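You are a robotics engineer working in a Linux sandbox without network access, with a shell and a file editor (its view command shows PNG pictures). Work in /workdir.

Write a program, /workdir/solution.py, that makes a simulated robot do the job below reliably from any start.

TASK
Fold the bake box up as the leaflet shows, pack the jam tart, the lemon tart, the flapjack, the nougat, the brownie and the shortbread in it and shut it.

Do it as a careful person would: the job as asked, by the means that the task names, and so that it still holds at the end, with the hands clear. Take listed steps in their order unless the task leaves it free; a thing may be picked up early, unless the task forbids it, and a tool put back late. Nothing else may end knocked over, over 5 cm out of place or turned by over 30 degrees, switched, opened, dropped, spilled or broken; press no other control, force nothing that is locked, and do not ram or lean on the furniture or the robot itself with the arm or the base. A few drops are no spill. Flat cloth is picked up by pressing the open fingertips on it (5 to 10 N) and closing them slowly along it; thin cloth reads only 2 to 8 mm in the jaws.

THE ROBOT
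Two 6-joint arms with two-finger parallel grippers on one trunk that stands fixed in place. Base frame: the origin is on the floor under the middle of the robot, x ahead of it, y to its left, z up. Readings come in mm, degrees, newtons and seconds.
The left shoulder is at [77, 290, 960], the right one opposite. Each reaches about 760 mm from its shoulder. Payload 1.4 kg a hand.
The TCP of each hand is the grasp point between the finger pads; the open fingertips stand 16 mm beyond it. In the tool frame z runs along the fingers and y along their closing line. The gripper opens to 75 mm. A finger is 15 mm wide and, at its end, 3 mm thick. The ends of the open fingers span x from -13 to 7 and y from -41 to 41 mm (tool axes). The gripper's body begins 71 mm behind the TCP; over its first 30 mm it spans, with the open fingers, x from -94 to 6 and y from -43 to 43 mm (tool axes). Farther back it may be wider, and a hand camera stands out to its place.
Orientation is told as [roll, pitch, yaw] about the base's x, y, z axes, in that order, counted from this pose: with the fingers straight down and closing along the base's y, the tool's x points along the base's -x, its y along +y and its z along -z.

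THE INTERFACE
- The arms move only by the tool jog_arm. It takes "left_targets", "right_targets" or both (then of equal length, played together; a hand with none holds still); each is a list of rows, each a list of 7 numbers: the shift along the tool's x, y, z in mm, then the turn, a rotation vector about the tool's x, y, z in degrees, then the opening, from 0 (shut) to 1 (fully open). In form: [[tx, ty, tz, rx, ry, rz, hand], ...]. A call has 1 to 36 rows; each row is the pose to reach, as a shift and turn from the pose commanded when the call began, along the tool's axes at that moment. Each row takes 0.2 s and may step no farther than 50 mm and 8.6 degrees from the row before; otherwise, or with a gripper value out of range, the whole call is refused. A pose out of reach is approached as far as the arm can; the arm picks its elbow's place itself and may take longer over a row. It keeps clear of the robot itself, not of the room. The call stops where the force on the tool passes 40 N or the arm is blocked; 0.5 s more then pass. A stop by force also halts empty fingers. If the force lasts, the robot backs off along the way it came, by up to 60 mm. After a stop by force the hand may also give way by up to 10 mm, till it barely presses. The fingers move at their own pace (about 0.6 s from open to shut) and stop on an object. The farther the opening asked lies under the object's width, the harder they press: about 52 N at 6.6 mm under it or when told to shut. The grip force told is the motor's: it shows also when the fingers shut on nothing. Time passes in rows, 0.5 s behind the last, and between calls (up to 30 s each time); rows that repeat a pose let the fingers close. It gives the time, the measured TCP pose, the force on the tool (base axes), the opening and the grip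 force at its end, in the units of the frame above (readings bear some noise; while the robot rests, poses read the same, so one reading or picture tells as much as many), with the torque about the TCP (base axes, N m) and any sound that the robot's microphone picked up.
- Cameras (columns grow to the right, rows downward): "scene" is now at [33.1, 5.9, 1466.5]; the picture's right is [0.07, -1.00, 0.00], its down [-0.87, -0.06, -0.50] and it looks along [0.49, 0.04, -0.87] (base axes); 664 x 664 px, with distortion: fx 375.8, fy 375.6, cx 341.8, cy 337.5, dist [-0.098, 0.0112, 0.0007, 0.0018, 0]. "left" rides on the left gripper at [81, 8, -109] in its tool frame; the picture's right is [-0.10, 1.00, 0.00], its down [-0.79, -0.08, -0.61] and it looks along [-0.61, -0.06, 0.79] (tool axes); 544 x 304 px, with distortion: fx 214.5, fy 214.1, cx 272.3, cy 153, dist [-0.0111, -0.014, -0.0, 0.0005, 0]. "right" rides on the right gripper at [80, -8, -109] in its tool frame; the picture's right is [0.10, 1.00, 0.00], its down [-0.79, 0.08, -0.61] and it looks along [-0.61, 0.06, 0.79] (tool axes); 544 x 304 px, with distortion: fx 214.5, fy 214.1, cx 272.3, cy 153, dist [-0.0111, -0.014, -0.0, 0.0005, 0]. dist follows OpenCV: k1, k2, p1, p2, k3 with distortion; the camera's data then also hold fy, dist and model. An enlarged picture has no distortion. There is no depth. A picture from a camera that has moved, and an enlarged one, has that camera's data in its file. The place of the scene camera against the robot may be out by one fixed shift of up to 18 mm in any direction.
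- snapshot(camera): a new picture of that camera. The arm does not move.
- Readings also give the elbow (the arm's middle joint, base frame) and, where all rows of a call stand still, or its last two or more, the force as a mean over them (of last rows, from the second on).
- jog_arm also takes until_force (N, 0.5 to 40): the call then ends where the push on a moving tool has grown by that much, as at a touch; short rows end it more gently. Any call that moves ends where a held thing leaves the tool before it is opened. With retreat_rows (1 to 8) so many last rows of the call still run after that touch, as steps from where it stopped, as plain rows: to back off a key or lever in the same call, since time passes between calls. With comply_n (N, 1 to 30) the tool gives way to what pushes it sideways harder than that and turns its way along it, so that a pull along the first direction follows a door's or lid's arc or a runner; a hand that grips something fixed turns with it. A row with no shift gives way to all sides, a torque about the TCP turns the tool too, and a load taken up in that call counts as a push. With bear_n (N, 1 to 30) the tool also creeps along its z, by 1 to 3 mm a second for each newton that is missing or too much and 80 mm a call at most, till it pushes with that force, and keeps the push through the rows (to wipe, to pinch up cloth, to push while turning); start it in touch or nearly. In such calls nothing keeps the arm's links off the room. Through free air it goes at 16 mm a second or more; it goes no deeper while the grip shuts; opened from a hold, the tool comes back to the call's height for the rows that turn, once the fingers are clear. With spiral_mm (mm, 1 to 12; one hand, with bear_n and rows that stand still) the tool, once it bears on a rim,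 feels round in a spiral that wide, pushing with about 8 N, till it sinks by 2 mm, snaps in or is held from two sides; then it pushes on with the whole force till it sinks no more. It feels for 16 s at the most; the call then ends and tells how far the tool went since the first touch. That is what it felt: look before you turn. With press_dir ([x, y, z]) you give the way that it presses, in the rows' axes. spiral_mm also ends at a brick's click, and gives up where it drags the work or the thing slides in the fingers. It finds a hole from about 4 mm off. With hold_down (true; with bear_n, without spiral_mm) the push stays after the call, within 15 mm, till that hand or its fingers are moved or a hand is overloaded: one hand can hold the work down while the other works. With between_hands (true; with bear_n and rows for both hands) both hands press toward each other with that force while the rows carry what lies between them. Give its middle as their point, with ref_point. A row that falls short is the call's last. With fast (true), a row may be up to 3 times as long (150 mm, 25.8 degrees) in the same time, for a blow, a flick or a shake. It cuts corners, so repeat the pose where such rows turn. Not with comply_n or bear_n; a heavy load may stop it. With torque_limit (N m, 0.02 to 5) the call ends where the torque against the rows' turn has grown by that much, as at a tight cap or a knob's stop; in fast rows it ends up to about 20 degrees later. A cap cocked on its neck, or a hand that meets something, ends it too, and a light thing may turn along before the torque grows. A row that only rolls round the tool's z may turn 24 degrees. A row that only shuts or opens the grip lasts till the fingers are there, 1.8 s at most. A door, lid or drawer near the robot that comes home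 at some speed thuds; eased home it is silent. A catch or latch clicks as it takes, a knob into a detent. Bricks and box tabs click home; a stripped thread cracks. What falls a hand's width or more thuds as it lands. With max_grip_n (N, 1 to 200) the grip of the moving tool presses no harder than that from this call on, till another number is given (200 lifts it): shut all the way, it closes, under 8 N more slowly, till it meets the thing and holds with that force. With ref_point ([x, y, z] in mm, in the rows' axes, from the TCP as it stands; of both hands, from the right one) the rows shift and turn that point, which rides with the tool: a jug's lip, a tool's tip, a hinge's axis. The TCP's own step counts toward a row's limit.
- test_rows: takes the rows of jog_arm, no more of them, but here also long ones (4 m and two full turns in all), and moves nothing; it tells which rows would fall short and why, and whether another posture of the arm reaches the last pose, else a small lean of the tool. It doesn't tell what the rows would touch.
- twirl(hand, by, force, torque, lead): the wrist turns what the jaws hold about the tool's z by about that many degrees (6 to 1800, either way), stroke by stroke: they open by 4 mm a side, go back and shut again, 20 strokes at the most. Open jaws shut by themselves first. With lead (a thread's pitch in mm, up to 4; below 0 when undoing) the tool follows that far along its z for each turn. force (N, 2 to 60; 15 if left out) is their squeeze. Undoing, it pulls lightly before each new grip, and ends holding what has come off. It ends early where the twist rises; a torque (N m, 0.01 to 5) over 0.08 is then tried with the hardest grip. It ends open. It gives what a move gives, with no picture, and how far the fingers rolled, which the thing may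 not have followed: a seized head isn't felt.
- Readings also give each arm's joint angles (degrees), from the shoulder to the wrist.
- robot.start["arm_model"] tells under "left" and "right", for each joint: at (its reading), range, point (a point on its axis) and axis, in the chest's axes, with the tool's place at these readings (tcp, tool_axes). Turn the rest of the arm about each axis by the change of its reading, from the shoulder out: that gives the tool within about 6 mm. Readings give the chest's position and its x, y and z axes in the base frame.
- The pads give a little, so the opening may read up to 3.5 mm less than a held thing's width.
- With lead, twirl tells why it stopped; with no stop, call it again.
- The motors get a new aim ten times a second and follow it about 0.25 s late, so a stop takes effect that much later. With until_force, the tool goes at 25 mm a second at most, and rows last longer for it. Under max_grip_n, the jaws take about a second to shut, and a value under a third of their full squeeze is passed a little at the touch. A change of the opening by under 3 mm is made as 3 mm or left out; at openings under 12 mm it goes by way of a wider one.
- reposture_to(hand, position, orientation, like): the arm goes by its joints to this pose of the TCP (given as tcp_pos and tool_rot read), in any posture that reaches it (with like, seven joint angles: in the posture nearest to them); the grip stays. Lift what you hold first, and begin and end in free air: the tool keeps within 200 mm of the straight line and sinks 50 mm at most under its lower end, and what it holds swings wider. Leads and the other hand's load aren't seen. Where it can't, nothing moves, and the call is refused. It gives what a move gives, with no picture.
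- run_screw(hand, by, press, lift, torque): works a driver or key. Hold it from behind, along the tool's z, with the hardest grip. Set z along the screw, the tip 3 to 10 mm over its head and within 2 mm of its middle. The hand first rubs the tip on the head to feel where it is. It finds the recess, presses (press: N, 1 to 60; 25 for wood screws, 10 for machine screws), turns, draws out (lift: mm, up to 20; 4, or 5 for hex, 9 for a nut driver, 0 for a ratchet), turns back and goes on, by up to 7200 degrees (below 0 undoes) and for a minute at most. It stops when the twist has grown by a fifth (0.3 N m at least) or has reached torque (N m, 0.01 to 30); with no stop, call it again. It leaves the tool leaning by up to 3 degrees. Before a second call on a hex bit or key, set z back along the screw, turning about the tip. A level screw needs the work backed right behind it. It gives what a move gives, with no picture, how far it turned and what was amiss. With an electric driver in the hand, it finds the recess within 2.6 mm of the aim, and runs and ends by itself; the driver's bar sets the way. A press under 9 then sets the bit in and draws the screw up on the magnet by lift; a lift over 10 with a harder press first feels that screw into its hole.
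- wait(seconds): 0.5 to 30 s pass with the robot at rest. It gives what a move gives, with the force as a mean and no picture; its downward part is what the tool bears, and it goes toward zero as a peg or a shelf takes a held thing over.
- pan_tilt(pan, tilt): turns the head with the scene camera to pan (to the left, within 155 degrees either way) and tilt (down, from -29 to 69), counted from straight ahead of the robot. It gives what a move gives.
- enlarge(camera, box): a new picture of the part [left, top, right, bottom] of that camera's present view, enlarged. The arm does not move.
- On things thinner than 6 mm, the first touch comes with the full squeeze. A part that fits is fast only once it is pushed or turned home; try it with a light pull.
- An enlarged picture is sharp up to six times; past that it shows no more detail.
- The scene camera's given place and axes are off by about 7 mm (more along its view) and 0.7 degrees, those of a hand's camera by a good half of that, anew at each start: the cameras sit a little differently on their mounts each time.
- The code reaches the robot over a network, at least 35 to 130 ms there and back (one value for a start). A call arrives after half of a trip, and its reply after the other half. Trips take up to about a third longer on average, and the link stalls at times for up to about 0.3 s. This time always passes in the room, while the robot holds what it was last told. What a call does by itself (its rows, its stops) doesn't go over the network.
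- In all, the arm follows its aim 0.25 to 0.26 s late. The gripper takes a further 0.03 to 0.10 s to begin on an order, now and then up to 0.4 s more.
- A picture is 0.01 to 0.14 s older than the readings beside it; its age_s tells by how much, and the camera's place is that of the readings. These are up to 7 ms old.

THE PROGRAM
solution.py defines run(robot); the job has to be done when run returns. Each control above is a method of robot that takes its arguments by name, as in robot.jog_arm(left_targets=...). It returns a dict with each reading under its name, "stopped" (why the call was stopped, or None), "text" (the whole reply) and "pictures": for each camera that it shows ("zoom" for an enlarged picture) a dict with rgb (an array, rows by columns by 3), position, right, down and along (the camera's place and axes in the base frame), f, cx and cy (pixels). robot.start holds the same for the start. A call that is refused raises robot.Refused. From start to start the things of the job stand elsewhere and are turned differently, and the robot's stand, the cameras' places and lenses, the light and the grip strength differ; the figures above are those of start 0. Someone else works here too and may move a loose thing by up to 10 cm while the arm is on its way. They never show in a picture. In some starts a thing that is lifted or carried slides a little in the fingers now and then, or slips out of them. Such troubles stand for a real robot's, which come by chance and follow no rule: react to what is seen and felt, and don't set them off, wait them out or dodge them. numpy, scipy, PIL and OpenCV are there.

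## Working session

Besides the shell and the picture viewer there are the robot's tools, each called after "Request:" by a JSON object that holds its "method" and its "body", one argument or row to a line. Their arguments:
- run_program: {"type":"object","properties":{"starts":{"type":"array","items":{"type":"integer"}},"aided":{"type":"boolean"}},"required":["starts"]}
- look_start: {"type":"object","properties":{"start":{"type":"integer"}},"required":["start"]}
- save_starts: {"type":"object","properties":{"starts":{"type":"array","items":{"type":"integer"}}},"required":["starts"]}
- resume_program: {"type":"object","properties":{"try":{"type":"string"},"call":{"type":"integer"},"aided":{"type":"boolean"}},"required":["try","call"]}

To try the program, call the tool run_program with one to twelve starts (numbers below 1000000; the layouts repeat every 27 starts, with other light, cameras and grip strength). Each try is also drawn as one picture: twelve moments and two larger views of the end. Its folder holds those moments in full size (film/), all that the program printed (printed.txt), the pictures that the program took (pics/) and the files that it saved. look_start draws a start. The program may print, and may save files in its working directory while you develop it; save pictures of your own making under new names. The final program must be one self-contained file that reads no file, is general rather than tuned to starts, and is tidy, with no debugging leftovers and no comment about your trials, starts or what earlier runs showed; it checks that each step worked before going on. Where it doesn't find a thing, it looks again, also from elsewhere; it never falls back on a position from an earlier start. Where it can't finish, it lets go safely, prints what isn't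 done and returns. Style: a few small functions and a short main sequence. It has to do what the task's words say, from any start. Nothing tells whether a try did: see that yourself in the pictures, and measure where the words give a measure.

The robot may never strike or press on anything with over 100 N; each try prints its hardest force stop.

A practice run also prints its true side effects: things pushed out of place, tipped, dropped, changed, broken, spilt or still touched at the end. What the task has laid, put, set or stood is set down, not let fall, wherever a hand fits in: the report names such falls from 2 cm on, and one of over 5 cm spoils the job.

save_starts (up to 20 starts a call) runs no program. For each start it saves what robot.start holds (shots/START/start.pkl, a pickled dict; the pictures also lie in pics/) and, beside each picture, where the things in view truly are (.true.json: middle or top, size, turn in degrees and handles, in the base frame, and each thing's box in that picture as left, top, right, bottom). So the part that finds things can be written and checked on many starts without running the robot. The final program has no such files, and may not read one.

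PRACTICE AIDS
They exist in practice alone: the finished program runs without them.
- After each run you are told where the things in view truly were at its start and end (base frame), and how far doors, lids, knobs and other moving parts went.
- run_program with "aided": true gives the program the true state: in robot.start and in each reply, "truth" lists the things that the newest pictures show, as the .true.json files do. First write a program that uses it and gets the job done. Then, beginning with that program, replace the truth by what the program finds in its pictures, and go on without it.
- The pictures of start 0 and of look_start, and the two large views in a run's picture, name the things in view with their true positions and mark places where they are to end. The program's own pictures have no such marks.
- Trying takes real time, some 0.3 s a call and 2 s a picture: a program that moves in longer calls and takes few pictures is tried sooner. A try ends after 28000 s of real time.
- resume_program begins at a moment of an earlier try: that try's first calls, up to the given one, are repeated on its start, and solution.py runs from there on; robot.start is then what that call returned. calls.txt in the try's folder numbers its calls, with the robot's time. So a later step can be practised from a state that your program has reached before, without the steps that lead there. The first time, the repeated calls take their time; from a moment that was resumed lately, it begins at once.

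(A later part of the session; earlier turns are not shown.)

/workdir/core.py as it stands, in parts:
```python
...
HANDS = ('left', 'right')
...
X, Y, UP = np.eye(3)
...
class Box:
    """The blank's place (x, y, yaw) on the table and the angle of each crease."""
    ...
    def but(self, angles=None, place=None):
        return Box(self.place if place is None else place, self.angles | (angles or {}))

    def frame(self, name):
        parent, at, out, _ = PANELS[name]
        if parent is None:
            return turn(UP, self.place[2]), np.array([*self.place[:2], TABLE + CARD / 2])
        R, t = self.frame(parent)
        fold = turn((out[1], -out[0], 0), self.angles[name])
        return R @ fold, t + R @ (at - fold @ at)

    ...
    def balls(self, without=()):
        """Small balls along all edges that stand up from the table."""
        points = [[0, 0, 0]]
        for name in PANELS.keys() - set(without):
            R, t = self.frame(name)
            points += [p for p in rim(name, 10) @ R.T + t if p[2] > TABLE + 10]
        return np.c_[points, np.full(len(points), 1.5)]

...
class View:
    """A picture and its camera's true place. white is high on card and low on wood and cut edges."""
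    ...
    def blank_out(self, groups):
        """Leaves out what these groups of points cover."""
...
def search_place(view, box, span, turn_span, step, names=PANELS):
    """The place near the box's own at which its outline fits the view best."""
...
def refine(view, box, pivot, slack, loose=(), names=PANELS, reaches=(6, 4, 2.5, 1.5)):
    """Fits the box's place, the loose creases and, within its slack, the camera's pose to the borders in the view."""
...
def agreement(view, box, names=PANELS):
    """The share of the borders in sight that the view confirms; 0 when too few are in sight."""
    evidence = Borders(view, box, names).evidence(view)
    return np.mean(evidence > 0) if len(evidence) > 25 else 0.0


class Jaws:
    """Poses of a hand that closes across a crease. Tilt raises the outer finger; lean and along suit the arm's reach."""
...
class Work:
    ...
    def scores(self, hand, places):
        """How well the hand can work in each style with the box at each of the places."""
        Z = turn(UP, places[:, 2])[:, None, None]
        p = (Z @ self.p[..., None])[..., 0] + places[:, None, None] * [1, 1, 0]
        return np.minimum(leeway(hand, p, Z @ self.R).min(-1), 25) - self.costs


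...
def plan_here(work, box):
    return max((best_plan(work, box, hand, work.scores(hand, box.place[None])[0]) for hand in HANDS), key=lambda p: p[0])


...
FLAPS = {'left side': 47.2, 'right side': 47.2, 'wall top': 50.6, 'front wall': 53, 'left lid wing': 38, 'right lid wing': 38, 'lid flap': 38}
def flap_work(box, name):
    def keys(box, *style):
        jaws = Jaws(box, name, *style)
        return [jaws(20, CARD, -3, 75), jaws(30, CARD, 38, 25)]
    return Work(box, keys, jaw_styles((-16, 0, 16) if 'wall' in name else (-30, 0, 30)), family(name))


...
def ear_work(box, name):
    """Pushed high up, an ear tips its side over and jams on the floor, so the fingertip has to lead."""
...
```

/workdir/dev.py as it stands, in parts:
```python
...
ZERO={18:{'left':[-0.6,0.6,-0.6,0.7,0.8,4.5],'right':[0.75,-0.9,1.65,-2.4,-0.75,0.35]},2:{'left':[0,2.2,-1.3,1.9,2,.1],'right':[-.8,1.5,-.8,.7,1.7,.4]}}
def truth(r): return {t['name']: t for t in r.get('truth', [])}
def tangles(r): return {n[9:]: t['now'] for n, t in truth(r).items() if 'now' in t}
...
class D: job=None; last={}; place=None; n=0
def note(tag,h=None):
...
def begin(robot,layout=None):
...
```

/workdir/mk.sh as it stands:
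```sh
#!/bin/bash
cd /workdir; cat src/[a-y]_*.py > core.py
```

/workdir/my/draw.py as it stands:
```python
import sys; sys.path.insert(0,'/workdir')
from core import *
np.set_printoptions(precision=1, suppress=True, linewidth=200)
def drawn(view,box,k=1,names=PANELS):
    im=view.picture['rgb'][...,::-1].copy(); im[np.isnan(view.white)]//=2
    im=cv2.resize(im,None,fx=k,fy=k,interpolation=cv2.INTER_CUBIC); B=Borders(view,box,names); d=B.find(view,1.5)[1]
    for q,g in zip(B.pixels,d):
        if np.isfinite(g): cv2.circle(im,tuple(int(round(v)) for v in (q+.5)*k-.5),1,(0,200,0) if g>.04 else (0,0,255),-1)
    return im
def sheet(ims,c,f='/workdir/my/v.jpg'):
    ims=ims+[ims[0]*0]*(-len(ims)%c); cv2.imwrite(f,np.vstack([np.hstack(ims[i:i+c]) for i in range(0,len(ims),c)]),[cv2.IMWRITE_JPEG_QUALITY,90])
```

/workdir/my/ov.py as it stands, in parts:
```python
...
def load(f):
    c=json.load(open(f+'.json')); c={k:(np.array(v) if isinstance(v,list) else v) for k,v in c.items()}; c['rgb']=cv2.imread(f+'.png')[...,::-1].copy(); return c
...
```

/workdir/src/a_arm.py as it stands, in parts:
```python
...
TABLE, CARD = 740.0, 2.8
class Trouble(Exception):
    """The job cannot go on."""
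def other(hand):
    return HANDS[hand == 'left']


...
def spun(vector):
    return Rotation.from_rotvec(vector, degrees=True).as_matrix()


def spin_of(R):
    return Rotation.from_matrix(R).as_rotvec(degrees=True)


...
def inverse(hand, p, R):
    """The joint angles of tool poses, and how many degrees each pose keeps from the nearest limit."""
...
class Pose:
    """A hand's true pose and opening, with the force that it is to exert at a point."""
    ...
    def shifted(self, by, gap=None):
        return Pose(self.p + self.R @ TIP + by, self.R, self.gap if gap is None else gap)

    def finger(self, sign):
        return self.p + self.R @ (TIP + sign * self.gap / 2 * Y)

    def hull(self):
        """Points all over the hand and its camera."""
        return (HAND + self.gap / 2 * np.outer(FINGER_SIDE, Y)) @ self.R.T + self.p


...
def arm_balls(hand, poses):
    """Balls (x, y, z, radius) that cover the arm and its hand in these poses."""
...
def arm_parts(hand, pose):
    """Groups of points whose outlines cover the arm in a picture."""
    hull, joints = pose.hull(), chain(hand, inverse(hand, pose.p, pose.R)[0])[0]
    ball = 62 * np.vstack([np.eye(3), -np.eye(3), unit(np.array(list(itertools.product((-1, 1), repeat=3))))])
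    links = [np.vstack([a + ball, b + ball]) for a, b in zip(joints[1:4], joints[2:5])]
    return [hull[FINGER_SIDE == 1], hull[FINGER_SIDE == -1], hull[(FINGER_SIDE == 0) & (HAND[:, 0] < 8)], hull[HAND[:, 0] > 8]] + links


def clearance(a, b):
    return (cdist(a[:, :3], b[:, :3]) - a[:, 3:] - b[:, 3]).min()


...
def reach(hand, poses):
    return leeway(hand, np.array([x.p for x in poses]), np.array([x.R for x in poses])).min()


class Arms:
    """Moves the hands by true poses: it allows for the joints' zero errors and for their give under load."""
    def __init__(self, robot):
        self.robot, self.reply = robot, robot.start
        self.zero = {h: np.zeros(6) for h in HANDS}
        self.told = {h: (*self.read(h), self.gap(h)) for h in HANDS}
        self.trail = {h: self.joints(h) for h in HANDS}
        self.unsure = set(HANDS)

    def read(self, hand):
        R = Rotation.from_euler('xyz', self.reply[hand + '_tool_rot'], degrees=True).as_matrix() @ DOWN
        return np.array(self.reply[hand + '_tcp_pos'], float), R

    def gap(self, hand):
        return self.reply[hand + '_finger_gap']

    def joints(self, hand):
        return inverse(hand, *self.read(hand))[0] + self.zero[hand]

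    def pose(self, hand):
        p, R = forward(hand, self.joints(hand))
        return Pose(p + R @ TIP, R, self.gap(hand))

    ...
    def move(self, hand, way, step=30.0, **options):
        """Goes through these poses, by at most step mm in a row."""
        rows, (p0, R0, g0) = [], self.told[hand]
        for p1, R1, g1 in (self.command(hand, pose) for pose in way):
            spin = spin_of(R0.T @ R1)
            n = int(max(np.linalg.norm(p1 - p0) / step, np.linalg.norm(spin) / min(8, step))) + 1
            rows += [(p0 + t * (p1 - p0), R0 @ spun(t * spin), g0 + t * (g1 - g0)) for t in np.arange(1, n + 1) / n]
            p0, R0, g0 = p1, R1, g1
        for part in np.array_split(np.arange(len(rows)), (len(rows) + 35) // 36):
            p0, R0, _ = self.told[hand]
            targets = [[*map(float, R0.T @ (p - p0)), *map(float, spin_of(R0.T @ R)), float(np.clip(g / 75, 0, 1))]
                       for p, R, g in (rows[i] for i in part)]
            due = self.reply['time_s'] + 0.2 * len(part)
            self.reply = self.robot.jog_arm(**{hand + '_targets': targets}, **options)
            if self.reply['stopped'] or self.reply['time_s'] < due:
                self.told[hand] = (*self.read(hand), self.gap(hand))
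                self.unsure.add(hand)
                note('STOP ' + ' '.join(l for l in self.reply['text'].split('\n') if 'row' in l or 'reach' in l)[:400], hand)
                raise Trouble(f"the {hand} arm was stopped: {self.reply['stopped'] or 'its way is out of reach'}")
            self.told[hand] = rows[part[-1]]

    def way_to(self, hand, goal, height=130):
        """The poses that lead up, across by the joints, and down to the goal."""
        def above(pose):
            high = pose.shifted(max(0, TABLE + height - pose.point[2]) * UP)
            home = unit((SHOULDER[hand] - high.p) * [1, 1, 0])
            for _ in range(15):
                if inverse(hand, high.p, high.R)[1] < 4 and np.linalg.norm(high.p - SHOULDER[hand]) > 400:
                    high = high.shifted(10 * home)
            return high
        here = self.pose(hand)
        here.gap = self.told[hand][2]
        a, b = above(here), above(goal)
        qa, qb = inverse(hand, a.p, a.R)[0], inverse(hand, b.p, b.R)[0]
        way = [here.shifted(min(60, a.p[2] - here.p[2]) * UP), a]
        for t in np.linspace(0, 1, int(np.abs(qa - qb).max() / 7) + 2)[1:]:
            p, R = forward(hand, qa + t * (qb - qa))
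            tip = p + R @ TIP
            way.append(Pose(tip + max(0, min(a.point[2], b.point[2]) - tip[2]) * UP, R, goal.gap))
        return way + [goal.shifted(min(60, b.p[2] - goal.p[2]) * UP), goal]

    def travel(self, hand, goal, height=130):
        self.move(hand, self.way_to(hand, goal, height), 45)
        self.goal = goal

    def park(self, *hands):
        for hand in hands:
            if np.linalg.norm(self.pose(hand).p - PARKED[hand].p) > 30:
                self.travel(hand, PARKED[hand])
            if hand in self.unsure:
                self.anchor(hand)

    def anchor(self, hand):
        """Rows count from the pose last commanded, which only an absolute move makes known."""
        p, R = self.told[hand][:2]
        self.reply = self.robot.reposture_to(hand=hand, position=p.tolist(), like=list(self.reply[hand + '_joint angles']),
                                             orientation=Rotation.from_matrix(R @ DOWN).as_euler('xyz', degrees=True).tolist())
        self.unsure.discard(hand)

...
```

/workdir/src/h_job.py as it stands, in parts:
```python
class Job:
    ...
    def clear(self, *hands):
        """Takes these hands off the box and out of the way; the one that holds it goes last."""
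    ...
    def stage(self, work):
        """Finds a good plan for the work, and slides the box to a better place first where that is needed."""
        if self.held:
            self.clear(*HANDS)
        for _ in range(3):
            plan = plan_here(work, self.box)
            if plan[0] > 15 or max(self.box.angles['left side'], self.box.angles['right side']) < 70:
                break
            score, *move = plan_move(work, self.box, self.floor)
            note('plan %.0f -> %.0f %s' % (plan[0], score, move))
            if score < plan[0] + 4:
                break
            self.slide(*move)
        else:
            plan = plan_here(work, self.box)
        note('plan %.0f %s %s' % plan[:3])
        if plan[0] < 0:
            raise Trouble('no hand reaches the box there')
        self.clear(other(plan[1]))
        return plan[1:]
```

Request:
{"method": "run_program", "body": {
  "starts": [18,2],
  "aided": true
}}

```text
start 18: the program ran to its end; ended at 331 s after 112 calls; force stops 2, the hardest at 143 N; side effects: none; picture: runs/031_start18/film.png
truly, at the start (base frame, mm): bake box middle [405.0, 189.0, 741.0], turned -89.0 degrees; jam tart middle [385.0, -54.0, 752.0], turned -176.0 degrees; bake box inside top [407.0, 189.0, 743.0], turned -89.0 degrees; lemon tart middle [309.0, -53.0, 752.0], turned 172.0 degrees; flapjack middle [384.0, -129.0, 753.0], turned -177.0 degrees; nougat middle [308.0, -128.0, 754.0], turned 176.0 degrees; brownie middle [383.0, -204.0, 754.0], turned -173.0 degrees; shortbread middle [307.0, -203.0, 752.0], turned 174.0 degrees; baking tray middle [346.0, -129.0, 744.0], turned 179.0 degrees; bake box right front ear middle [304.0, 72.0, 741.0], turned to -0.0 degrees (shut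 90.0, open 0.0); bake box front wall middle [305.0, 187.0, 741.0], turned to -0.0 degrees (shut 90.0, open 0.0); bake box right side middle [407.0, 73.0, 741.0], turned to 0.0 degrees (shut 90.0, open 0.0); bake box wall top middle [278.0, 186.0, 741.0], turned to -0.0 degrees (shut 90.0, open 0.0); bake box inner wall middle [251.0, 186.0, 741.0], turned to 0.0 degrees (shut 90.0, open 0.0); bake box right back ear middle [507.0, 75.0, 741.0], turned to 0.0 degrees (shut 90.0, open 0.0); bake box left front ear middle [300.0, 302.0, 741.0], turned to -0.0 degrees (shut 90.0, open 0.0)
truly, at the end (base frame, mm): bake box middle [399.0, 234.0, 742.0], turned -12.0 degrees; jam tart middle [385.0, -54.0, 752.0], turned -176.0 degrees; bake box inside top [400.0, 235.0, 743.0], turned -12.0 degrees; lemon tart middle [309.0, -53.0, 752.0], turned 172.0 degrees; flapjack middle [384.0, -129.0, 753.0], turned -177.0 degrees; nougat middle [308.0, -128.0, 754.0], turned 176.0 degrees; brownie middle [383.0, -204.0, 754.0], turned -173.0 degrees; shortbread middle [307.0, -203.0, 752.0], turned 174.0 degrees; bake box left lid wing middle [337.0, 449.0, 742.0], turned to 0.1 degrees (shut 90.0, open 0.0); bake box left back ear middle [345.0, 319.0, 770.0], turned to 90.3 degrees (shut 90.0, open 0.0); bake box left side middle [305.0, 253.0, 765.0], turned to 78.6 degrees (shut 90.0, open 0.0); bake box lid middle [439.0, 425.0, 741.0], turned to 0.0 degrees (shut 90.0, open 0.0); bake box back wall middle [419.0, 332.0, 742.0], turned to 0.1 degrees (shut 90.0, open 0.0); bake box lid flap middle [457.0, 513.0, 742.0], turned to 0.1 degrees (shut 90.0, open 0.0); bake box left front ear middle [312.0, 163.0, 770.0], turned to 61.9 degrees (shut 90.0, open 0.0); baking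 tray middle [346.0, -129.0, 744.0], turned 179.0 degrees
truly, parts that move: bake box right front ear turns from 90 (shut) to 0 (open) degrees: -0 at the start, -1.7 to 129 on the way, 75.9 at the end; bake box front wall turns from 90 (shut) to 0 (open) degrees: -0 at the start, -0.4 to 1 on the way, -0.4 at the end; bake box right side turns from 90 (shut) to 0 (open) degrees: 0 at the start, 0 to 135.2 on the way, 78.2 at the end; bake box wall top turns from 90 (shut) to 0 (open) degrees: -0 at the start, -0.2 to 0.1 on the way, -0.2 at the end; bake box inner wall turns from 90 (shut) to 0 (open) degrees: 0 at the start, 0 to 0.4 on the way, 0.4 at the end; bake box right back ear turns from 90 (shut) to 0 (open) degrees: 0 at the start, -1.7 to 0 on the way, -1.3 at the end; bake box left front ear turns from 90 (shut) to 0 (open) degrees: -0 at the start, -0 to 130.8 on the way, 61.9 at the end; bake box left side turns from 90 (shut) to 0 (open) degrees: 0 at the start, 0 to 132.6 on the way, 78.6 at the end
troke 21.8/21.8 chord 65.8 LS 40 [405 191 -89   0] g 63.9 f 7
 25   look LS 17  
 35   stroke 22.9/24.0 chord 56.8 LS 74  g 50.4 f 8
 38   look LS 38  
 56   over 19.3 LS 133 [405 194 -89   0] g 19.1 f 0
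 60   look LS 78 [405 192 -89   0] 
 60 right side   
 60 plan 25 left (-1, 0, 0)   
 63   look [-2.4 -1.5 -1. ]   
 73   stroke 22.3/21.8 chord 66.2 RS 42  g 63.7 f 8
 77   look RS 19  
 86   stroke 27.3/24.3 chord 57.5 RS 85 [405 190 -89   0] g 51.1 f 0
 90   look RS 45  
109   over 19.3 RS 135 RFE -2 RBE -2 [405 188 -89   0] g 19.8 f 2
113   look RS 80 [405 190 -89   0] 
113 left front ear   
113 plan -3 -> 21 [array([ 390.,  170., -120.]), 'left', ('left side', 1, 0)]   
119   look [-2.8 -0.3 -1.2]   
128   slid LS 88 [ 396  173 -119    1] g 2.8 f 7
130   look LS 78  
130 plan 21 left (120, 0, 180, 12)   
147   look [-1.4  0.  -0.5]   
161   over [ 1.5  6.3 -0.7] LFE 131 LS 74  g 34.7 f 0
164   look LFE 77  
164 right front ear   
178 plan -21 -> 18 [array([390., 210., -20.]), 'left', ('left side', 1, 0)]   
184   look [-1.2  0.4 -1.9]   
195   slid LS 89 [384 214 -20   1] g 2.8 f 9
197   look LS 79  
197 plan 17 right (120, 0, 180, 12)   
211   look [-0.2  1.9 -1.5]   
225   over [ 5.6 -4.7  1.7] RFE 129  g 34.3 f 0
228   look RFE 76  
228 left back ear   
238 plan 22 left (180, 0, 0, 0)   
252   look [-0.5 -0.8 -1.9]   
265   over [-8.4  0.5 -0.6] LBE 152 LS 76  g 33.8 f 0
268   look LBE 90  
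268 right back ear   
282 plan 13 -> 23 [array([410., 230., -10.]), 'left', ('left side', 1, 0)]   
287   look [-0.7  0.1  0.1]   
296   slid LS 89 [405 232 -10   1] g 2.8 f 8
298   look LS 79  
298 plan 23 left (180, 0, 0, 0)   
307 STOP stopped in row 11 (right hand): the force on the tool passed its limit at 143 N (the readings are from after the stop); the commanded pose is now the measured one LFE 62 [400 233 -12   0] g 69.9 f 0
the right arm was stopped: stopped in row 11 (right hand): the force on the tool passed its limit at 143 N (the readings are from after the stop); the commanded pose is now the measured one
319 top   
319 plan 24 left (-1, 0, 16)   
324   look [  4.   40.6 -13.6] RS 78  
327 STOP stopped in row 8 (left hand): the force on the tool passed its limit at 43 N (the readings are from after the stop); the commanded pose is now the measured one   g 74.8 f 0
the left arm was stopped: stopped in row 8 (left hand): the force on the tool passed its limit at 43 N (the readings are from after the stop); the commanded pose is now the measured one

start 2: the program ran to its end; ended at 139 s after 63 calls; force stops 0; side effects: none; picture: runs/031_start2/film.png
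truly, at the start (base frame, mm): bake box middle [393.0, 192.0, 741.0], turned 7.0 degrees; jam tart middle [399.0, -97.0, 752.0], turned -138.0 degrees; bake box inside top [392.0, 194.0, 743.0], turned 7.0 degrees; lemon tart middle [339.0, -143.0, 752.0], turned -150.0 degrees; flapjack middle [444.0, -157.0, 753.0], turned -139.0 degrees; nougat middle [384.0, -203.0, 754.0], turned -146.0 degrees; brownie middle [489.0, -217.0, 754.0], turned -135.0 degrees; shortbread middle [429.0, -263.0, 752.0], turned -148.0 degrees; baking tray middle [414.0, -180.0, 744.0], turned -143.0 degrees; bake box left front ear middle [291.0, 77.0, 741.0], turned to -0.0 degrees (shut 90.0, open 0.0); bake box left side middle [278.0, 178.0, 741.0], turned to 0.0 degrees (shut 90.0, open 0.0); bake box front wall middle [405.0, 92.0, 741.0], turned to -0.0 degrees (shut 90.0, open 0.0); bake box wall top middle [408.0, 66.0, 741.0], turned to -0.0 degrees (shut 90.0, open 0.0); bake box inner wall middle [411.0, 40.0, 741.0], turned to 0.0 degrees (shut 90.0, open 0.0); bake box left back ear middle [267.0, 277.0, 741.0], turned to 0.0 degrees (shut 90.0, open 0.0); bake box back wall middle [381.0, 292.0, 741.0], turned to -0.0 degrees (shut 90.0, open 0.0)
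truly, at the end (base frame, mm): bake box middle [387.0, 191.0, 742.0], turned 6.0 degrees; jam tart middle [399.0, -97.0, 752.0], turned -138.0 degrees; bake box inside top [387.0, 193.0, 743.0], turned 6.0 degrees; lemon tart middle [339.0, -143.0, 752.0], turned -150.0 degrees; flapjack middle [444.0, -157.0, 753.0], turned -139.0 degrees; nougat middle [384.0, -203.0, 754.0], turned -146.0 degrees; brownie middle [489.0, -217.0, 754.0], turned -135.0 degrees; shortbread middle [429.0, -263.0, 752.0], turned -148.0 degrees; bake box left lid wing middle [261.0, 377.0, 742.0], turned to 0.0 degrees (shut 90.0, open 0.0); bake box lid flap middle [355.0, 475.0, 741.0], turned to 0.0 degrees (shut 90.0, open 0.0); bake box lid middle [365.0, 385.0, 741.0], turned to -0.0 degrees (shut 90.0, open 0.0); bake box left back ear middle [262.0, 277.0, 742.0], turned to 0.0 degrees (shut 90.0, open 0.0); bake box back wall middle [376.0, 291.0, 742.0], turned to 0.0 degrees (shut 90.0, open 0.0); bake box right lid wing middle [469.0, 400.0, 742.0], turned to 0.0 degrees (shut 90.0, open 0.0); bake box left side middle [272.0, 178.0, 742.0], turned to 0.0 degrees (shut 90.0, open 0.0); baking tray middle [414.0, -180.0, 744.0], turned -143.0 degrees
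truly, parts that move: bake box left front ear turns from 90 (shut) to 0 (open) degrees: -0 at the start, -0 to -0 on the way, 0 at the end; bake box left side turns from 90 (shut) to 0 (open) degrees: 0 at the start, 0 to 1.2 on the way, 0 at the end; bake box front wall turns from 90 (shut) to 0 (open) degrees: -0 at the start, -0 to -0 on the way, 0 at the end; bake box wall top turns from 90 (shut) to 0 (open) degrees: -0 at the start, -0 to -0 on the way, -0 at the end; bake box inner wall turns from 90 (shut) to 0 (open) degrees: 0 at the start, 0 to 0 on the way, -0 at the end; bake box left back ear turns from 90 (shut) to 0 (open) degrees: 0 at the start, 0 to 0 on the way, 0 at the end; bake box back wall turns from 90 (shut) to 0 (open) degrees: -0 at the start, -0 to -0 on the way, 0 at the end; bake box left lid wing turns from 90 (shut) to 0 (open) degrees: 0 at the start, 0 to 0 on the way, 0 at the end
  8   look  [393 192   7   0] 
  8 left side   
  8 plan 14 left (-1, 20, 0)   
 14   look [-0.9  0.  -1.8]   
 24   stroke 20.8/21.8 chord 65.0   g 58.4 f 0
 27   look   
 37   stroke 16.0/21.8 chord 61.1  [391 192   7   0] g 52.4 f 0
 40   look   
 50   stroke 14.4/21.8 chord 59.7   g 53.6 f 0
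 53   look   
 63   stroke 14.0/21.8 chord 59.3  [389 192   7   0] g 52.0 f 0
 66   look   
 77   stroke 12.4/21.8 chord 57.9   g 50.0 f 0
 80   look   
 90   stroke 12.0/21.8 chord 57.7  [387 192   6   0] g 51.2 f 0
 93   look   
103   stroke 13.2/21.8 chord 58.7   g 49.6 f 0
106   look   
117   stroke 13.6/21.8 chord 59.0   g 52.0 f 0
120   look   
130   stroke 13.2/21.8 chord 58.7   g 49.2 f 0
the left side does not stay up
```

```bash
cd /workdir; ls runs/031_start18/film runs/031_start2/film| tr '\n' ' '; tail -14 runs/031_start18/calls.txt | tr '\n' ';'; ./mont.py 031 'film/*@-3:' 'pics/*zoom.png' 'pics/*left.png@-2:' -w 540 -c 3; ls -d runs/031*; cp my/v.jpg my/v1.jpg; python - <<'E'
import sys; sys.path.insert(0,'/workdir')
from dev import *
b=Box([405,232,-10],{'left side':79,'right side':79,'left front ear':77,'right front ear':76,'left back ear':90})
p=plan_here(ear_work(b,'right back ear'),b); print(p[:3]); pin=p[3]
R,t=b.frame('base'); print((pin.point-t)@R, (pin.R.T@R).round(2), [(pin.finger(s)-t)@R for s in (-1,1)])
W=b.balls()[:,:3]
for z in range(0,70,10): print(z,cdist(pin.shifted(z*UP).hull(),W).min().round(1))
E
```

```text
runs/031_start18/film: 00_0s.png 01_15s.png 02_35s.png 03_56s.png 04_80s.png 05_100s.png 06_136s.png 07_173s.png 08_207s.png 09_251s.png 10_298s.png 11_331s.png  runs/031_start2/film: 00_0s.png 01_8s.png 02_24s.png 03_37s.png 04_50s.png 05_63s.png 06_77s.png 07_90s.png 08_103s.png 09_117s.png 10_132s.png 11_139s.png 99 298.4 s snapshot;100 304.7 s jog_arm;101 307.4 s jog_arm;102 312.0 s jog_arm;103 318.2 s jog_arm;104 319.1 s reposture_to;105 319.2 s snapshot;106 319.3 s enlarge;107 324.5 s jog_arm;108 324.6 s snapshot;109 326.6 s jog_arm;110 330.5 s jog_arm;111 331.3 s reposture_to;112 331.4 s enlarge;/workdir/runs/031_start18 7
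runs/031_start18
runs/031_start2
(np.float64(22.513255367331944), 'left', (180, 0, 0, 0))
[ -40.  -115.     1.4] [[-0.4 -0.6 -0.7]
 [-0.9  0.5  0. ]
 [ 0.3  0.6 -0.7]] [array([  -9.7, -132.5,    1.4]), array([-70.3, -97.5,   1.4])]
0 15.1
10 15.2
20 13.6
30 13.2
40 13.2
50 12.8
60 18.4
```

View /workdir/my/v.jpg

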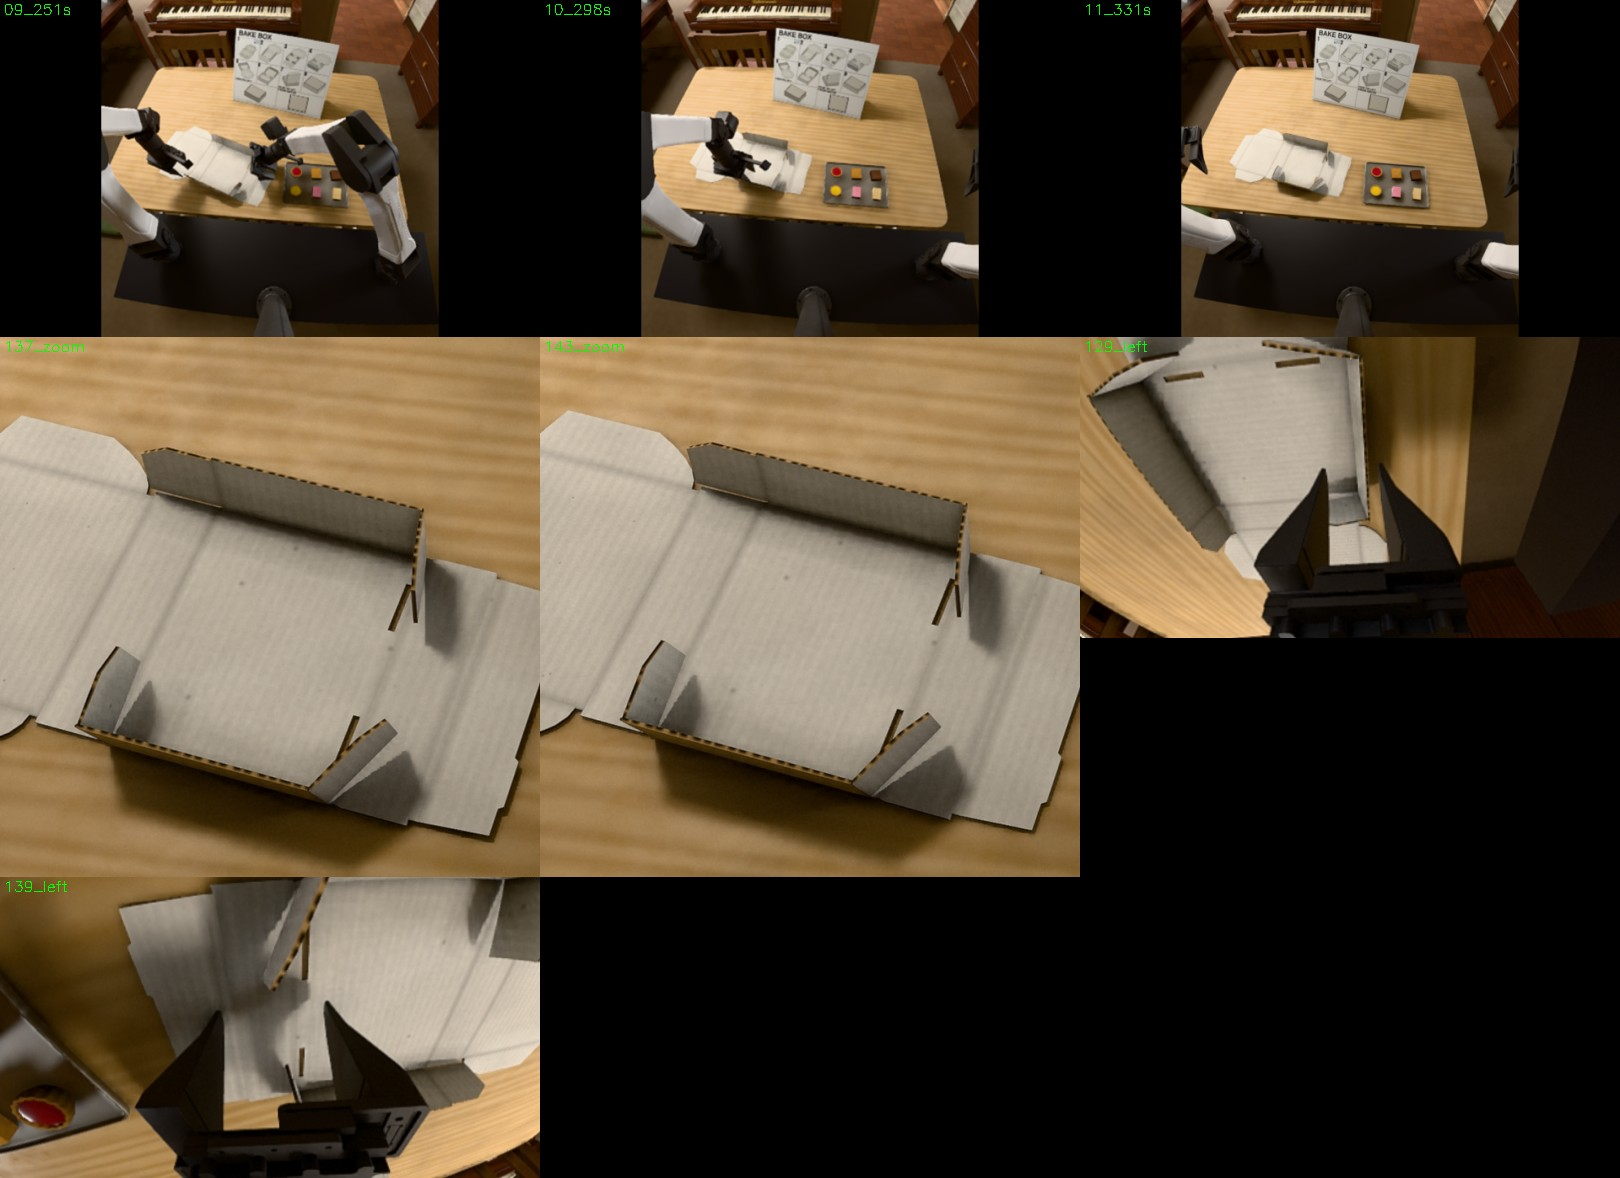

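```bash
cd /workdir; cat > my/t2.py <<'E'
import sys; sys.path.insert(0,'/workdir')
from dev import *
import glob
d=pickle.load(open(sorted(glob.glob('/workdir/runs/031_start18/look*.pkl'))[-2],'rb'))
class Rb: start=d['reply']
A=Arms(Rb); A.zero={k:np.array(ZERO[18][k]) for k in HANDS}
b=Box(d['place'],d['angles']); p=plan_here(ear_work(b,'right back ear'),b); pin=p[3]
B=arm_balls('left',[A.pose('left')]); print(A.pose('left').point, pin.point)
for w in A.way_to('right',pin.shifted(25*UP)): print(w.point,inverse('right',w.p,w.R)[0],round(reach('right',[w])),round(clearance(arm_balls('right',[w]),B)),w.hull()[:,2].min().round())
E
python my/t2.py; head -c 600 runs/031_start18/pics/129_left.json
```

```text
[317.4 246.7 812.7] [345.6 125.7 742.8]
[ 229.8 -401.   975.9] [-28.   -7.2 108.7  78.6   0.  -12.9] 9 433 976.0
[ 229.8 -401.   975.9] [-28.   -7.2 108.7  78.6   0.  -12.9] 9 433 976.0
[ 265.2 -390.9  966.2] [-21.5  -4.4 108.1  73.3  -0.3 -11.5] 15 431 965.0
[ 300.  -373.8  956.7] [-14.9  -1.7 107.4  68.   -0.7 -10.1] 20 429 955.0
[ 333.  -349.9  947.5] [ -8.3   1.  106.8  62.8  -1.1  -8.7] 25 422 945.0
[ 363.  -319.3  938.5] [ -1.7   3.7 106.1  57.5  -1.5  -7.3] 31 392 935.0
[ 388.8 -282.5  929.7] [  4.8   6.4 105.5  52.2  -1.9  -5.8] 36 357 926.0
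[ 409.4 -240.1  921.2] [ 11.4   9.1 104.8  46.9  -2.3  -4.4] 41 319 917.0
[ 423.8 -193.   913. ] [ 18.   11.8 104.1  41.7  -2.7  -3. ] 46 277 908.0
[ 431.2 -142.2  905. ] [ 24.6  14.5 103.5  36.4  -3.   -1.6] 52 231 900.0
[430.9 -88.7 897.4] [ 31.1  17.2 102.8  31.1  -3.4  -0.1] 57 182 892.0
[422.3 -33.9 890.1] [ 37.7  19.9 102.2  25.8  -3.8   1.3] 62 130 885.0
[405.3  21.1 883. ] [ 44.3  22.6 101.5  20.5  -4.2   2.7] 59 76 878.0
[379.7  74.7 876.4] [ 50.9  25.3 100.9  15.3  -4.6   4.1] 44 20 871.0
[345.7 125.7 870. ] [ 57.4  28.  100.2  10.   -5.    5.5] 25 4 865.0
[345.6 125.7 827.8] [ 57.4  32.4 104.1   1.7  -5.    5.5] 25 3 823.0
[345.6 125.7 767.8] [ 57.4  40.5 107.   -9.3  -5.    5.5] 25 8 763.0
{"position": [305.3, 168.3, 940.8], "right": [-0.984, 0.1769, -0.0204], "down": [0.1293, 0.7884, 0.6015], "along": [0.1224, 0.5892, -0.7987], "f": 214.5, "cx": 272.3, "cy": 153.0, "fy": 214.1, "dist": [-0.0111, -0.014, -0.0, 0.0005, 0], "model": "radial", "age_s": 0.025}
```

```bash
cd /workdir; python - <<'E'
s=open('src/a_arm.py').read()
s=s.replace('''                self.told[hand] = (*self.read(hand), self.gap(hand))
                self.unsure.add(hand)
''','''                self.lose_track()
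''').replace('''        self.told = {h: (*self.read(h), self.gap(h)) for h in HANDS}
        self.trail = {h: self.joints(h) for h in HANDS}
        self.unsure = set(HANDS)
''','''        self.lose_track()

    def lose_track(self):
        """At the start and after a stop, only the readings tell what the arms were last told."""
        self.told = {h: (*self.read(h), self.gap(h)) for h in HANDS}
        self.trail = {h: self.joints(h) for h in HANDS}
        self.unsure = set(HANDS)
''').replace('''        self.move(hand, self.way_to(hand, goal, height), 45)
        self.goal''','''        """Goes to the goal over the top of things, and slowly where it is low."""
        way, idle = self.way_to(hand, goal, height), arm_balls(other(hand), [self.pose(other(hand))])
        room = [clearance(arm_balls(hand, [pose]), idle) for pose in way]
        if min(room) < min(12, room[0] - 3):
            raise Trouble(f'the other arm is in the way of the {hand} one')
        self.move(hand, way, 45)
        self.goal''').replace('''way.append(Pose(tip + max''','''way.append(Pose(tip + max''')
s=s.replace('''            n = int(max(np.linalg.norm(p1 - p0) / step, np''','''            low = min(p0[2], p1[2]) < TABLE + 70
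            n = int(max(np.linalg.norm(p1 - p0) / min(step, 14 if low else 45), np''')
open('src/a_arm.py','w').write(s)
s=open('src/h_job.py').read()
s=s.replace("        self.clear(other(plan[1]))\n","        self.clear(*(HANDS if plan[3] else [other(plan[1])]))\n")
open('src/h_job.py','w').write(s)
E
./mk.sh; sed -n 1,14p runs/031_start2/calls.txt | tr '\n' ';'; cat > solution.py <<'E'
import sys; sys.path.insert(0,'/workdir')
from dev import *
def run(robot):
    job=begin(robot,2); A=job.arms; A.anchor('left'); A.anchor('right'); h='left'
    job.look(h); jaws=Jaws(job.box,'left side',-1,20,0); depth=21.8; span=47.2
    def st(tag):
        P=A.pose(h); fi,fo=P.finger(1),P.finger(-1)
        c=lambda p:np.array([(jaws.foot-p)@jaws.out,p[2]-TABLE])
        print(tag,'in',c(fi),'out',c(fo),'tilt %.1f'%np.degrees(np.arcsin((fo-fi)[2]/P.gap)),'g',P.gap,A.reply[h+'_finger_force'],A.reply[h+'_force'])
        r=robot.snapshot(camera=h); pickle.dump(dict(hand=h,names=[],reply={k:v for k,v in A.reply.items() if k!='pictures'},pic=dict(r['pictures'][h]),place=job.box.place,angles=job.box.angles),open('look%03d.pkl'%D.n,'wb')); D.n+=1
    st('hover')
    A.move(h,[jaws(depth,7,-2.5,75)],10); st('low')
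    A.move(h,[jaws(depth,CARD,-2.5,75,(0,10),share=.3)],10); st('p10')
    A.move(h,[jaws(depth,CARD,-2.5,75,(0,28),share=.3)],10); st('p28')
    A.move(h,[jaws(depth,CARD,-2.5,span+depth,(0,28),squeeze=13,share=.3)]*5,max_grip_n=12); st('shut')
    A.move(h,[jaws(depth,CARD,0,span+depth,(0,28),squeeze=13,share=0)]*3); st('0')
    A.move(h,[jaws(depth,CARD,5,span+depth,(0,28),squeeze=13,share=0)]*3); st('5')
    A.move(h,[jaws(depth,22,0,75)],10); note('')
E
```

```text
1 3.8 s jog_arm;2 4.5 s reposture_to;3 7.2 s jog_arm;4 7.9 s reposture_to;5 8.0 s snapshot;6 13.8 s jog_arm;7 13.8 s snapshot;8 16.4 s jog_arm;9 17.9 s jog_arm;10 23.7 s jog_arm;11 25.5 s jog_arm;12 26.6 s jog_arm;13 26.7 s snapshot;14 29.5 s jog_arm;
```

Request:
{"method": "resume_program", "body": {
  "try": "031_start2",
  "call": 6,
  "aided": true
}}

```text
start 2: the program ran to its end; ended at 26 s after 17 calls; force stops 0; side effects: none; picture: runs/032_start2/film.png
truly, at the start (base frame, mm): bake box middle [393.0, 192.0, 741.0], turned 7.0 degrees; jam tart middle [399.0, -97.0, 752.0], turned -138.0 degrees; bake box inside top [392.0, 194.0, 743.0], turned 7.0 degrees; lemon tart middle [339.0, -143.0, 752.0], turned -150.0 degrees; flapjack middle [444.0, -157.0, 753.0], turned -139.0 degrees; nougat middle [384.0, -203.0, 754.0], turned -146.0 degrees; brownie middle [489.0, -217.0, 754.0], turned -135.0 degrees; shortbread middle [429.0, -263.0, 752.0], turned -148.0 degrees; baking tray middle [414.0, -180.0, 744.0], turned -143.0 degrees; bake box left front ear middle [291.0, 77.0, 741.0], turned to -0.0 degrees (shut 90.0, open 0.0); bake box left side middle [278.0, 178.0, 741.0], turned to 0.0 degrees (shut 90.0, open 0.0); bake box front wall middle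 [405.0, 92.0, 741.0], turned to -0.0 degrees (shut 90.0, open 0.0); bake box wall top middle [408.0, 66.0, 741.0], turned to -0.0 degrees (shut 90.0, open 0.0); bake box inner wall middle [411.0, 40.0, 741.0], turned to 0.0 degrees (shut 90.0, open 0.0); bake box left back ear middle [267.0, 277.0, 741.0], turned to 0.0 degrees (shut 90.0, open 0.0); bake box back wall middle [381.0, 292.0, 741.0], turned to -0.0 degrees (shut 90.0, open 0.0)
truly, at the end (base frame, mm): bake box middle [388.0, 194.0, 742.0], turned 6.0 degrees; jam tart middle [399.0, -97.0, 752.0], turned -138.0 degrees; bake box inside top [388.0, 196.0, 743.0], turned 6.0 degrees; lemon tart middle [339.0, -143.0, 752.0], turned -150.0 degrees; flapjack middle [444.0, -157.0, 753.0], turned -139.0 degrees; nougat middle [384.0, -203.0, 754.0], turned -146.0 degrees; brownie middle [489.0, -217.0, 754.0], turned -135.0 degrees; shortbread middle [429.0, -263.0, 752.0], turned -148.0 degrees; bake box left side middle [273.0, 181.0, 742.0], turned to 0.0 degrees (shut 90.0, open 0.0); bake box left back ear middle [263.0, 280.0, 742.0], turned to 0.0 degrees (shut 90.0, open 0.0); bake box left front ear middle [285.0, 79.0, 742.0], turned to 0.0 degrees (shut 90.0, open 0.0); bake box back wall middle [377.0, 294.0, 742.0], turned to -0.0 degrees (shut 90.0, open 0.0); bake box front wall middle [399.0, 94.0, 742.0], turned to 0.0 degrees (shut 90.0, open 0.0); bake box wall top middle [402.0, 67.0, 742.0], turned to -0.0 degrees (shut 90.0, open 0.0); bake box left lid wing middle [262.0, 379.0, 742.0], turned to 0.0 degrees (shut 90.0, open 0.0); bake box inner wall middle [405.0, 41.0, 742.0], turned to -0.0 degrees (shut 90.0, open 0.0)
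truly, parts that move: bake box left front ear turns from 90 (shut) to 0 (open) degrees: -0 at the start, -0 to -0 on the way, 0 at the end; bake box left side turns from 90 (shut) to 0 (open) degrees: 0 at the start, 0 to 10.9 on the way, 0 at the end; bake box front wall turns from 90 (shut) to 0 (open) degrees: -0 at the start, -0 to -0 on the way, 0 at the end; bake box wall top turns from 90 (shut) to 0 (open) degrees: -0 at the start, -0 to -0 on the way, -0 at the end; bake box inner wall turns from 90 (shut) to 0 (open) degrees: 0 at the start, 0 to 0 on the way, -0 at the end; bake box left back ear turns from 90 (shut) to 0 (open) degrees: 0 at the start, 0 to 0 on the way, 0 at the end; bake box back wall turns from 90 (shut) to 0 (open) degrees: -0 at the start, -0 to -0 on the way, -0 at the end; bake box left lid wing turns from 90 (shut) to 0 (open) degrees: 0 at the start, 0 to 0 on the way, 0 at the end
 15   look  [393 192   7   0] 
hover in [20.8 20.1] out [-54.3  17.1] tilt -2.3 g 75.2 0.2 [0.2, -0.4, -1.0]
low in [22.1  6.2] out [-53.    3.2] tilt -2.3 g 75.2 0.2 [-0.5, 0.2, 0.3]
p10 in [19.4  3. ] out [-55.3   0.5] tilt -1.9 g 74.8 0.2 [-3.0, 0.0, 14.2]
p28 in [12.8 -2.1] out [-62.   -3.2] tilt -0.9 g 74.8 0.1 [-1.3, -1.7, 22.5]
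shut in [12.4 -2.1] out [-57.2  -3.1] tilt -0.9 g 69.6 14.7 [-3.0, -1.8, 22.8]
0 in [10.9 -2.5] out [-57.9   0.3] tilt 2.4 g 68.8 11.8 [0.3, -1.2, 21.9]
5 in [14.2 -1.7] out [-53.9   5.1] tilt 5.8 g 68.4 8.9 [-1.8, -2.5, 23.9]
 26   [388 194   6   0]
```

```bash
cd /workdir; cat > my/t5.py <<'E'
from draw import *
import pickle,glob,time
from dev import ZERO
M={(18,'left'):[6.1,-.1,-4,.2,-.5,0],(18,'right'):[-11.3,-.9,6.5,-.2,.2,0],(2,'left'):[-.4,2.3,.3,.2,.4,0]}
ims=[]; s=2
for f in [f for r in sys.argv[1:] for f in sorted(glob.glob(f'/workdir/runs/{r}*/look*.pkl'))]:
    d=pickle.load(open(f,'rb')); h=d['hand']; pic=d['pic']
    class Rb: start=d['reply']
    A=Arms(Rb); A.zero={k:np.array(ZERO[s][k]) for k in HANDS}
    p0,R0=A.read(h); P=A.pose(h); m=np.array(M[s,h])
    ax=np.array([pic[k] for k in('right','down','along')])
    v=View(pic,P.p+P.R@(R0.T@(pic['position']-p0)+m[:3]),ax@R0@spun(m[3:]).T@P.R.T)
    v.blank_out(arm_parts(h,P)[:3])
    box=Box(d['place']); t=time.time()
    b=search_place(v,box,18,3,3); v2,b2=refine(v,b,P.point,[10,10,4,0,0,8,5,5,0],reaches=(8,6,4,2.5,1.5,1.5))
    Rr=v2.axes.T@v.axes; T=lambda p:v2.eye+Rr@(p-v.eye); J=Jaws(b2,'left side',-1,20,0)
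    c=lambda p:np.array([(J.foot-p)@J.out,p[2]-TABLE]); fi,fo=T(P.finger(1)),T(P.finger(-1))
    print(f[-7:-4],'q',A.joints(h),'in',c(fi),'out',c(fo),'rot',spin_of(Rr)+[0,0,box.place[2]-b2.place[2]],'agree %.2f'%(agreement(v2,b2)))
    ims.append(drawn(v2,b2))
sheet(ims[2:],3)
E
cd my; python t5.py 032
```

```text
000 q [-23.1  10.6 146.9  10.3 -16.1  59. ] in [22.5 15.8] out [-52.7  14. ] rot [-0.3  1.  -0.4] agree 0.97
001 q [-23.1  10.6 146.9  10.3 -16.1  59. ] in [22.6 15.9] out [-52.6  14.2] rot [-0.3  1.  -0.4] agree 0.96
002 q [-24.1  14.6 147.    5.9 -15.8  57.5] in [24.8  3.2] out [-50.4   1.5] rot [-0.1  1.  -0.3] agree 0.91
003 q [-24.7  15.3 146.9   5.7 -15.2  56.9] in [23.3  1.2] out [-51.5  -0.3] rot [-0.1  0.7 -0.3] agree 0.89
004 q [-25.1  16.1 147.3   6.  -14.9  57. ] in [22.5 -0.2] out [-52.3  -2.4] rot [-0.6 -0.8 -0.4] agree 0.91
005 q [-24.4  16.3 147.    6.3 -15.3  58. ] in [21.9 -0.6] out [-47.7  -2.7] rot [-0.7 -0.9 -0.4] agree 0.92
006 q [-23.3  17.6 144.1  10.8 -17.2  58.7] in [21.5 -2.6] out [-47.3  -1.6] rot [-0.6 -1.5 -0.2] agree 0.96
007 q [-21.8  19.7 139.6  16.7 -18.7  60. ] in [22.  -4.1] out [-46.2   1.1] rot [-0.6 -1.5 -0.2] agree 0.92
```

View /workdir/my/v.jpg

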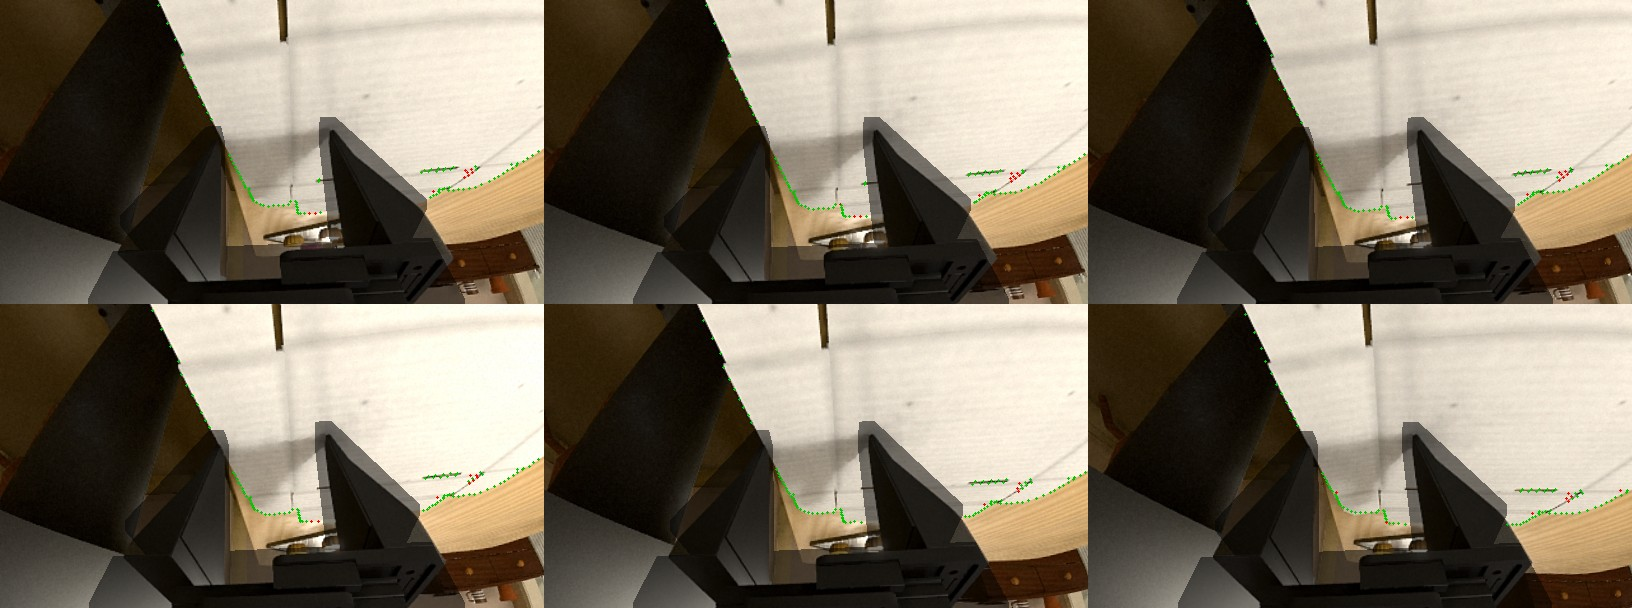

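```bash
cd /workdir; cat > solution.py <<'E'
import sys; sys.path.insert(0,'/workdir')
from dev import *
def trial(job,h,name,style,S):
    A=job.arms; jaws=Jaws(job.box,name,*style); span=FLAPS[name]; depth=min(69-span,30); g=span+depth
    t0,sh,grip={0:(-2.5,.3,12),1:(-2.5,.3,12),2:(-4,.5,18),3:(-2.5,.3,7)}[S]; P=(0,28 if S!=2 else 22)
    A.move(h,[jaws(depth,7,t0,75),jaws(depth,CARD,t0,75,P,share=sh)],10)
    A.move(h,[jaws(depth,CARD,t0,g,P,squeeze=13,share=sh)]*5,max_grip_n=grip); g1=A.gap(h)
    steps=[(-2.5,.2),(-2.5,.1),(-2,0),(-1,0),(0,0),(1,0),(2.5,0),(4,0),(7,0)] if S!=2 else [(-3,.3),(-2,.15),(-1,0),(1,0),(4,0),(7,0)]
    A.move(h,[jaws(depth,CARD,t,g1,P,squeeze=8 if S==0 else g1-g+13,share=s) for t,s in steps])
    r=job.robot.snapshot(camera=h); a=tangles(r).get(name,tangles(A.reply).get(name,-9))
    if name=='wall top': a+=tangles(r).get('inner wall',0)+tangles(r).get('front wall',0)
    A.move(h,[jaws(depth,CARD,0,75,(0,7)),jaws(depth,15,t0,75)],12)
    b=truth(r).get('bake box')
    if b: job.box=job.box.but(place=[*b['centre'][:2],b['yaw']])
    return '%+3.0f:%2.0f'%(g1-g,a)
def run(robot):
    job=begin(robot); A=job.arms; A.park(*HANDS); job.look(None); job.box=Box(job.box.place)
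    for name in ('left side','right side','left lid wing'):
        w=flap_work(job.box,name)
        sc={h:w.scores(h,job.box.place[None])[0]+w.costs for h in HANDS}; h=max(HANDS,key=lambda h:(sc[h]>8).sum())
        ok=[s for s,v in zip(w.styles,sc[h]) if v>8 and s[2]==0 and s[1] in (-20,0,20)]
        A.park(other(h))
        for style in ok[:3]:
            A.travel(h,Jaws(job.box,name,*style)(22,22,-2.5,75))
            print(name,h,style,*[trial(job,h,name,style,S) for S in (0,1,2,3)],job.box.place,flush=True)
    A.park(*HANDS)
E
```

```text
(no output)
```

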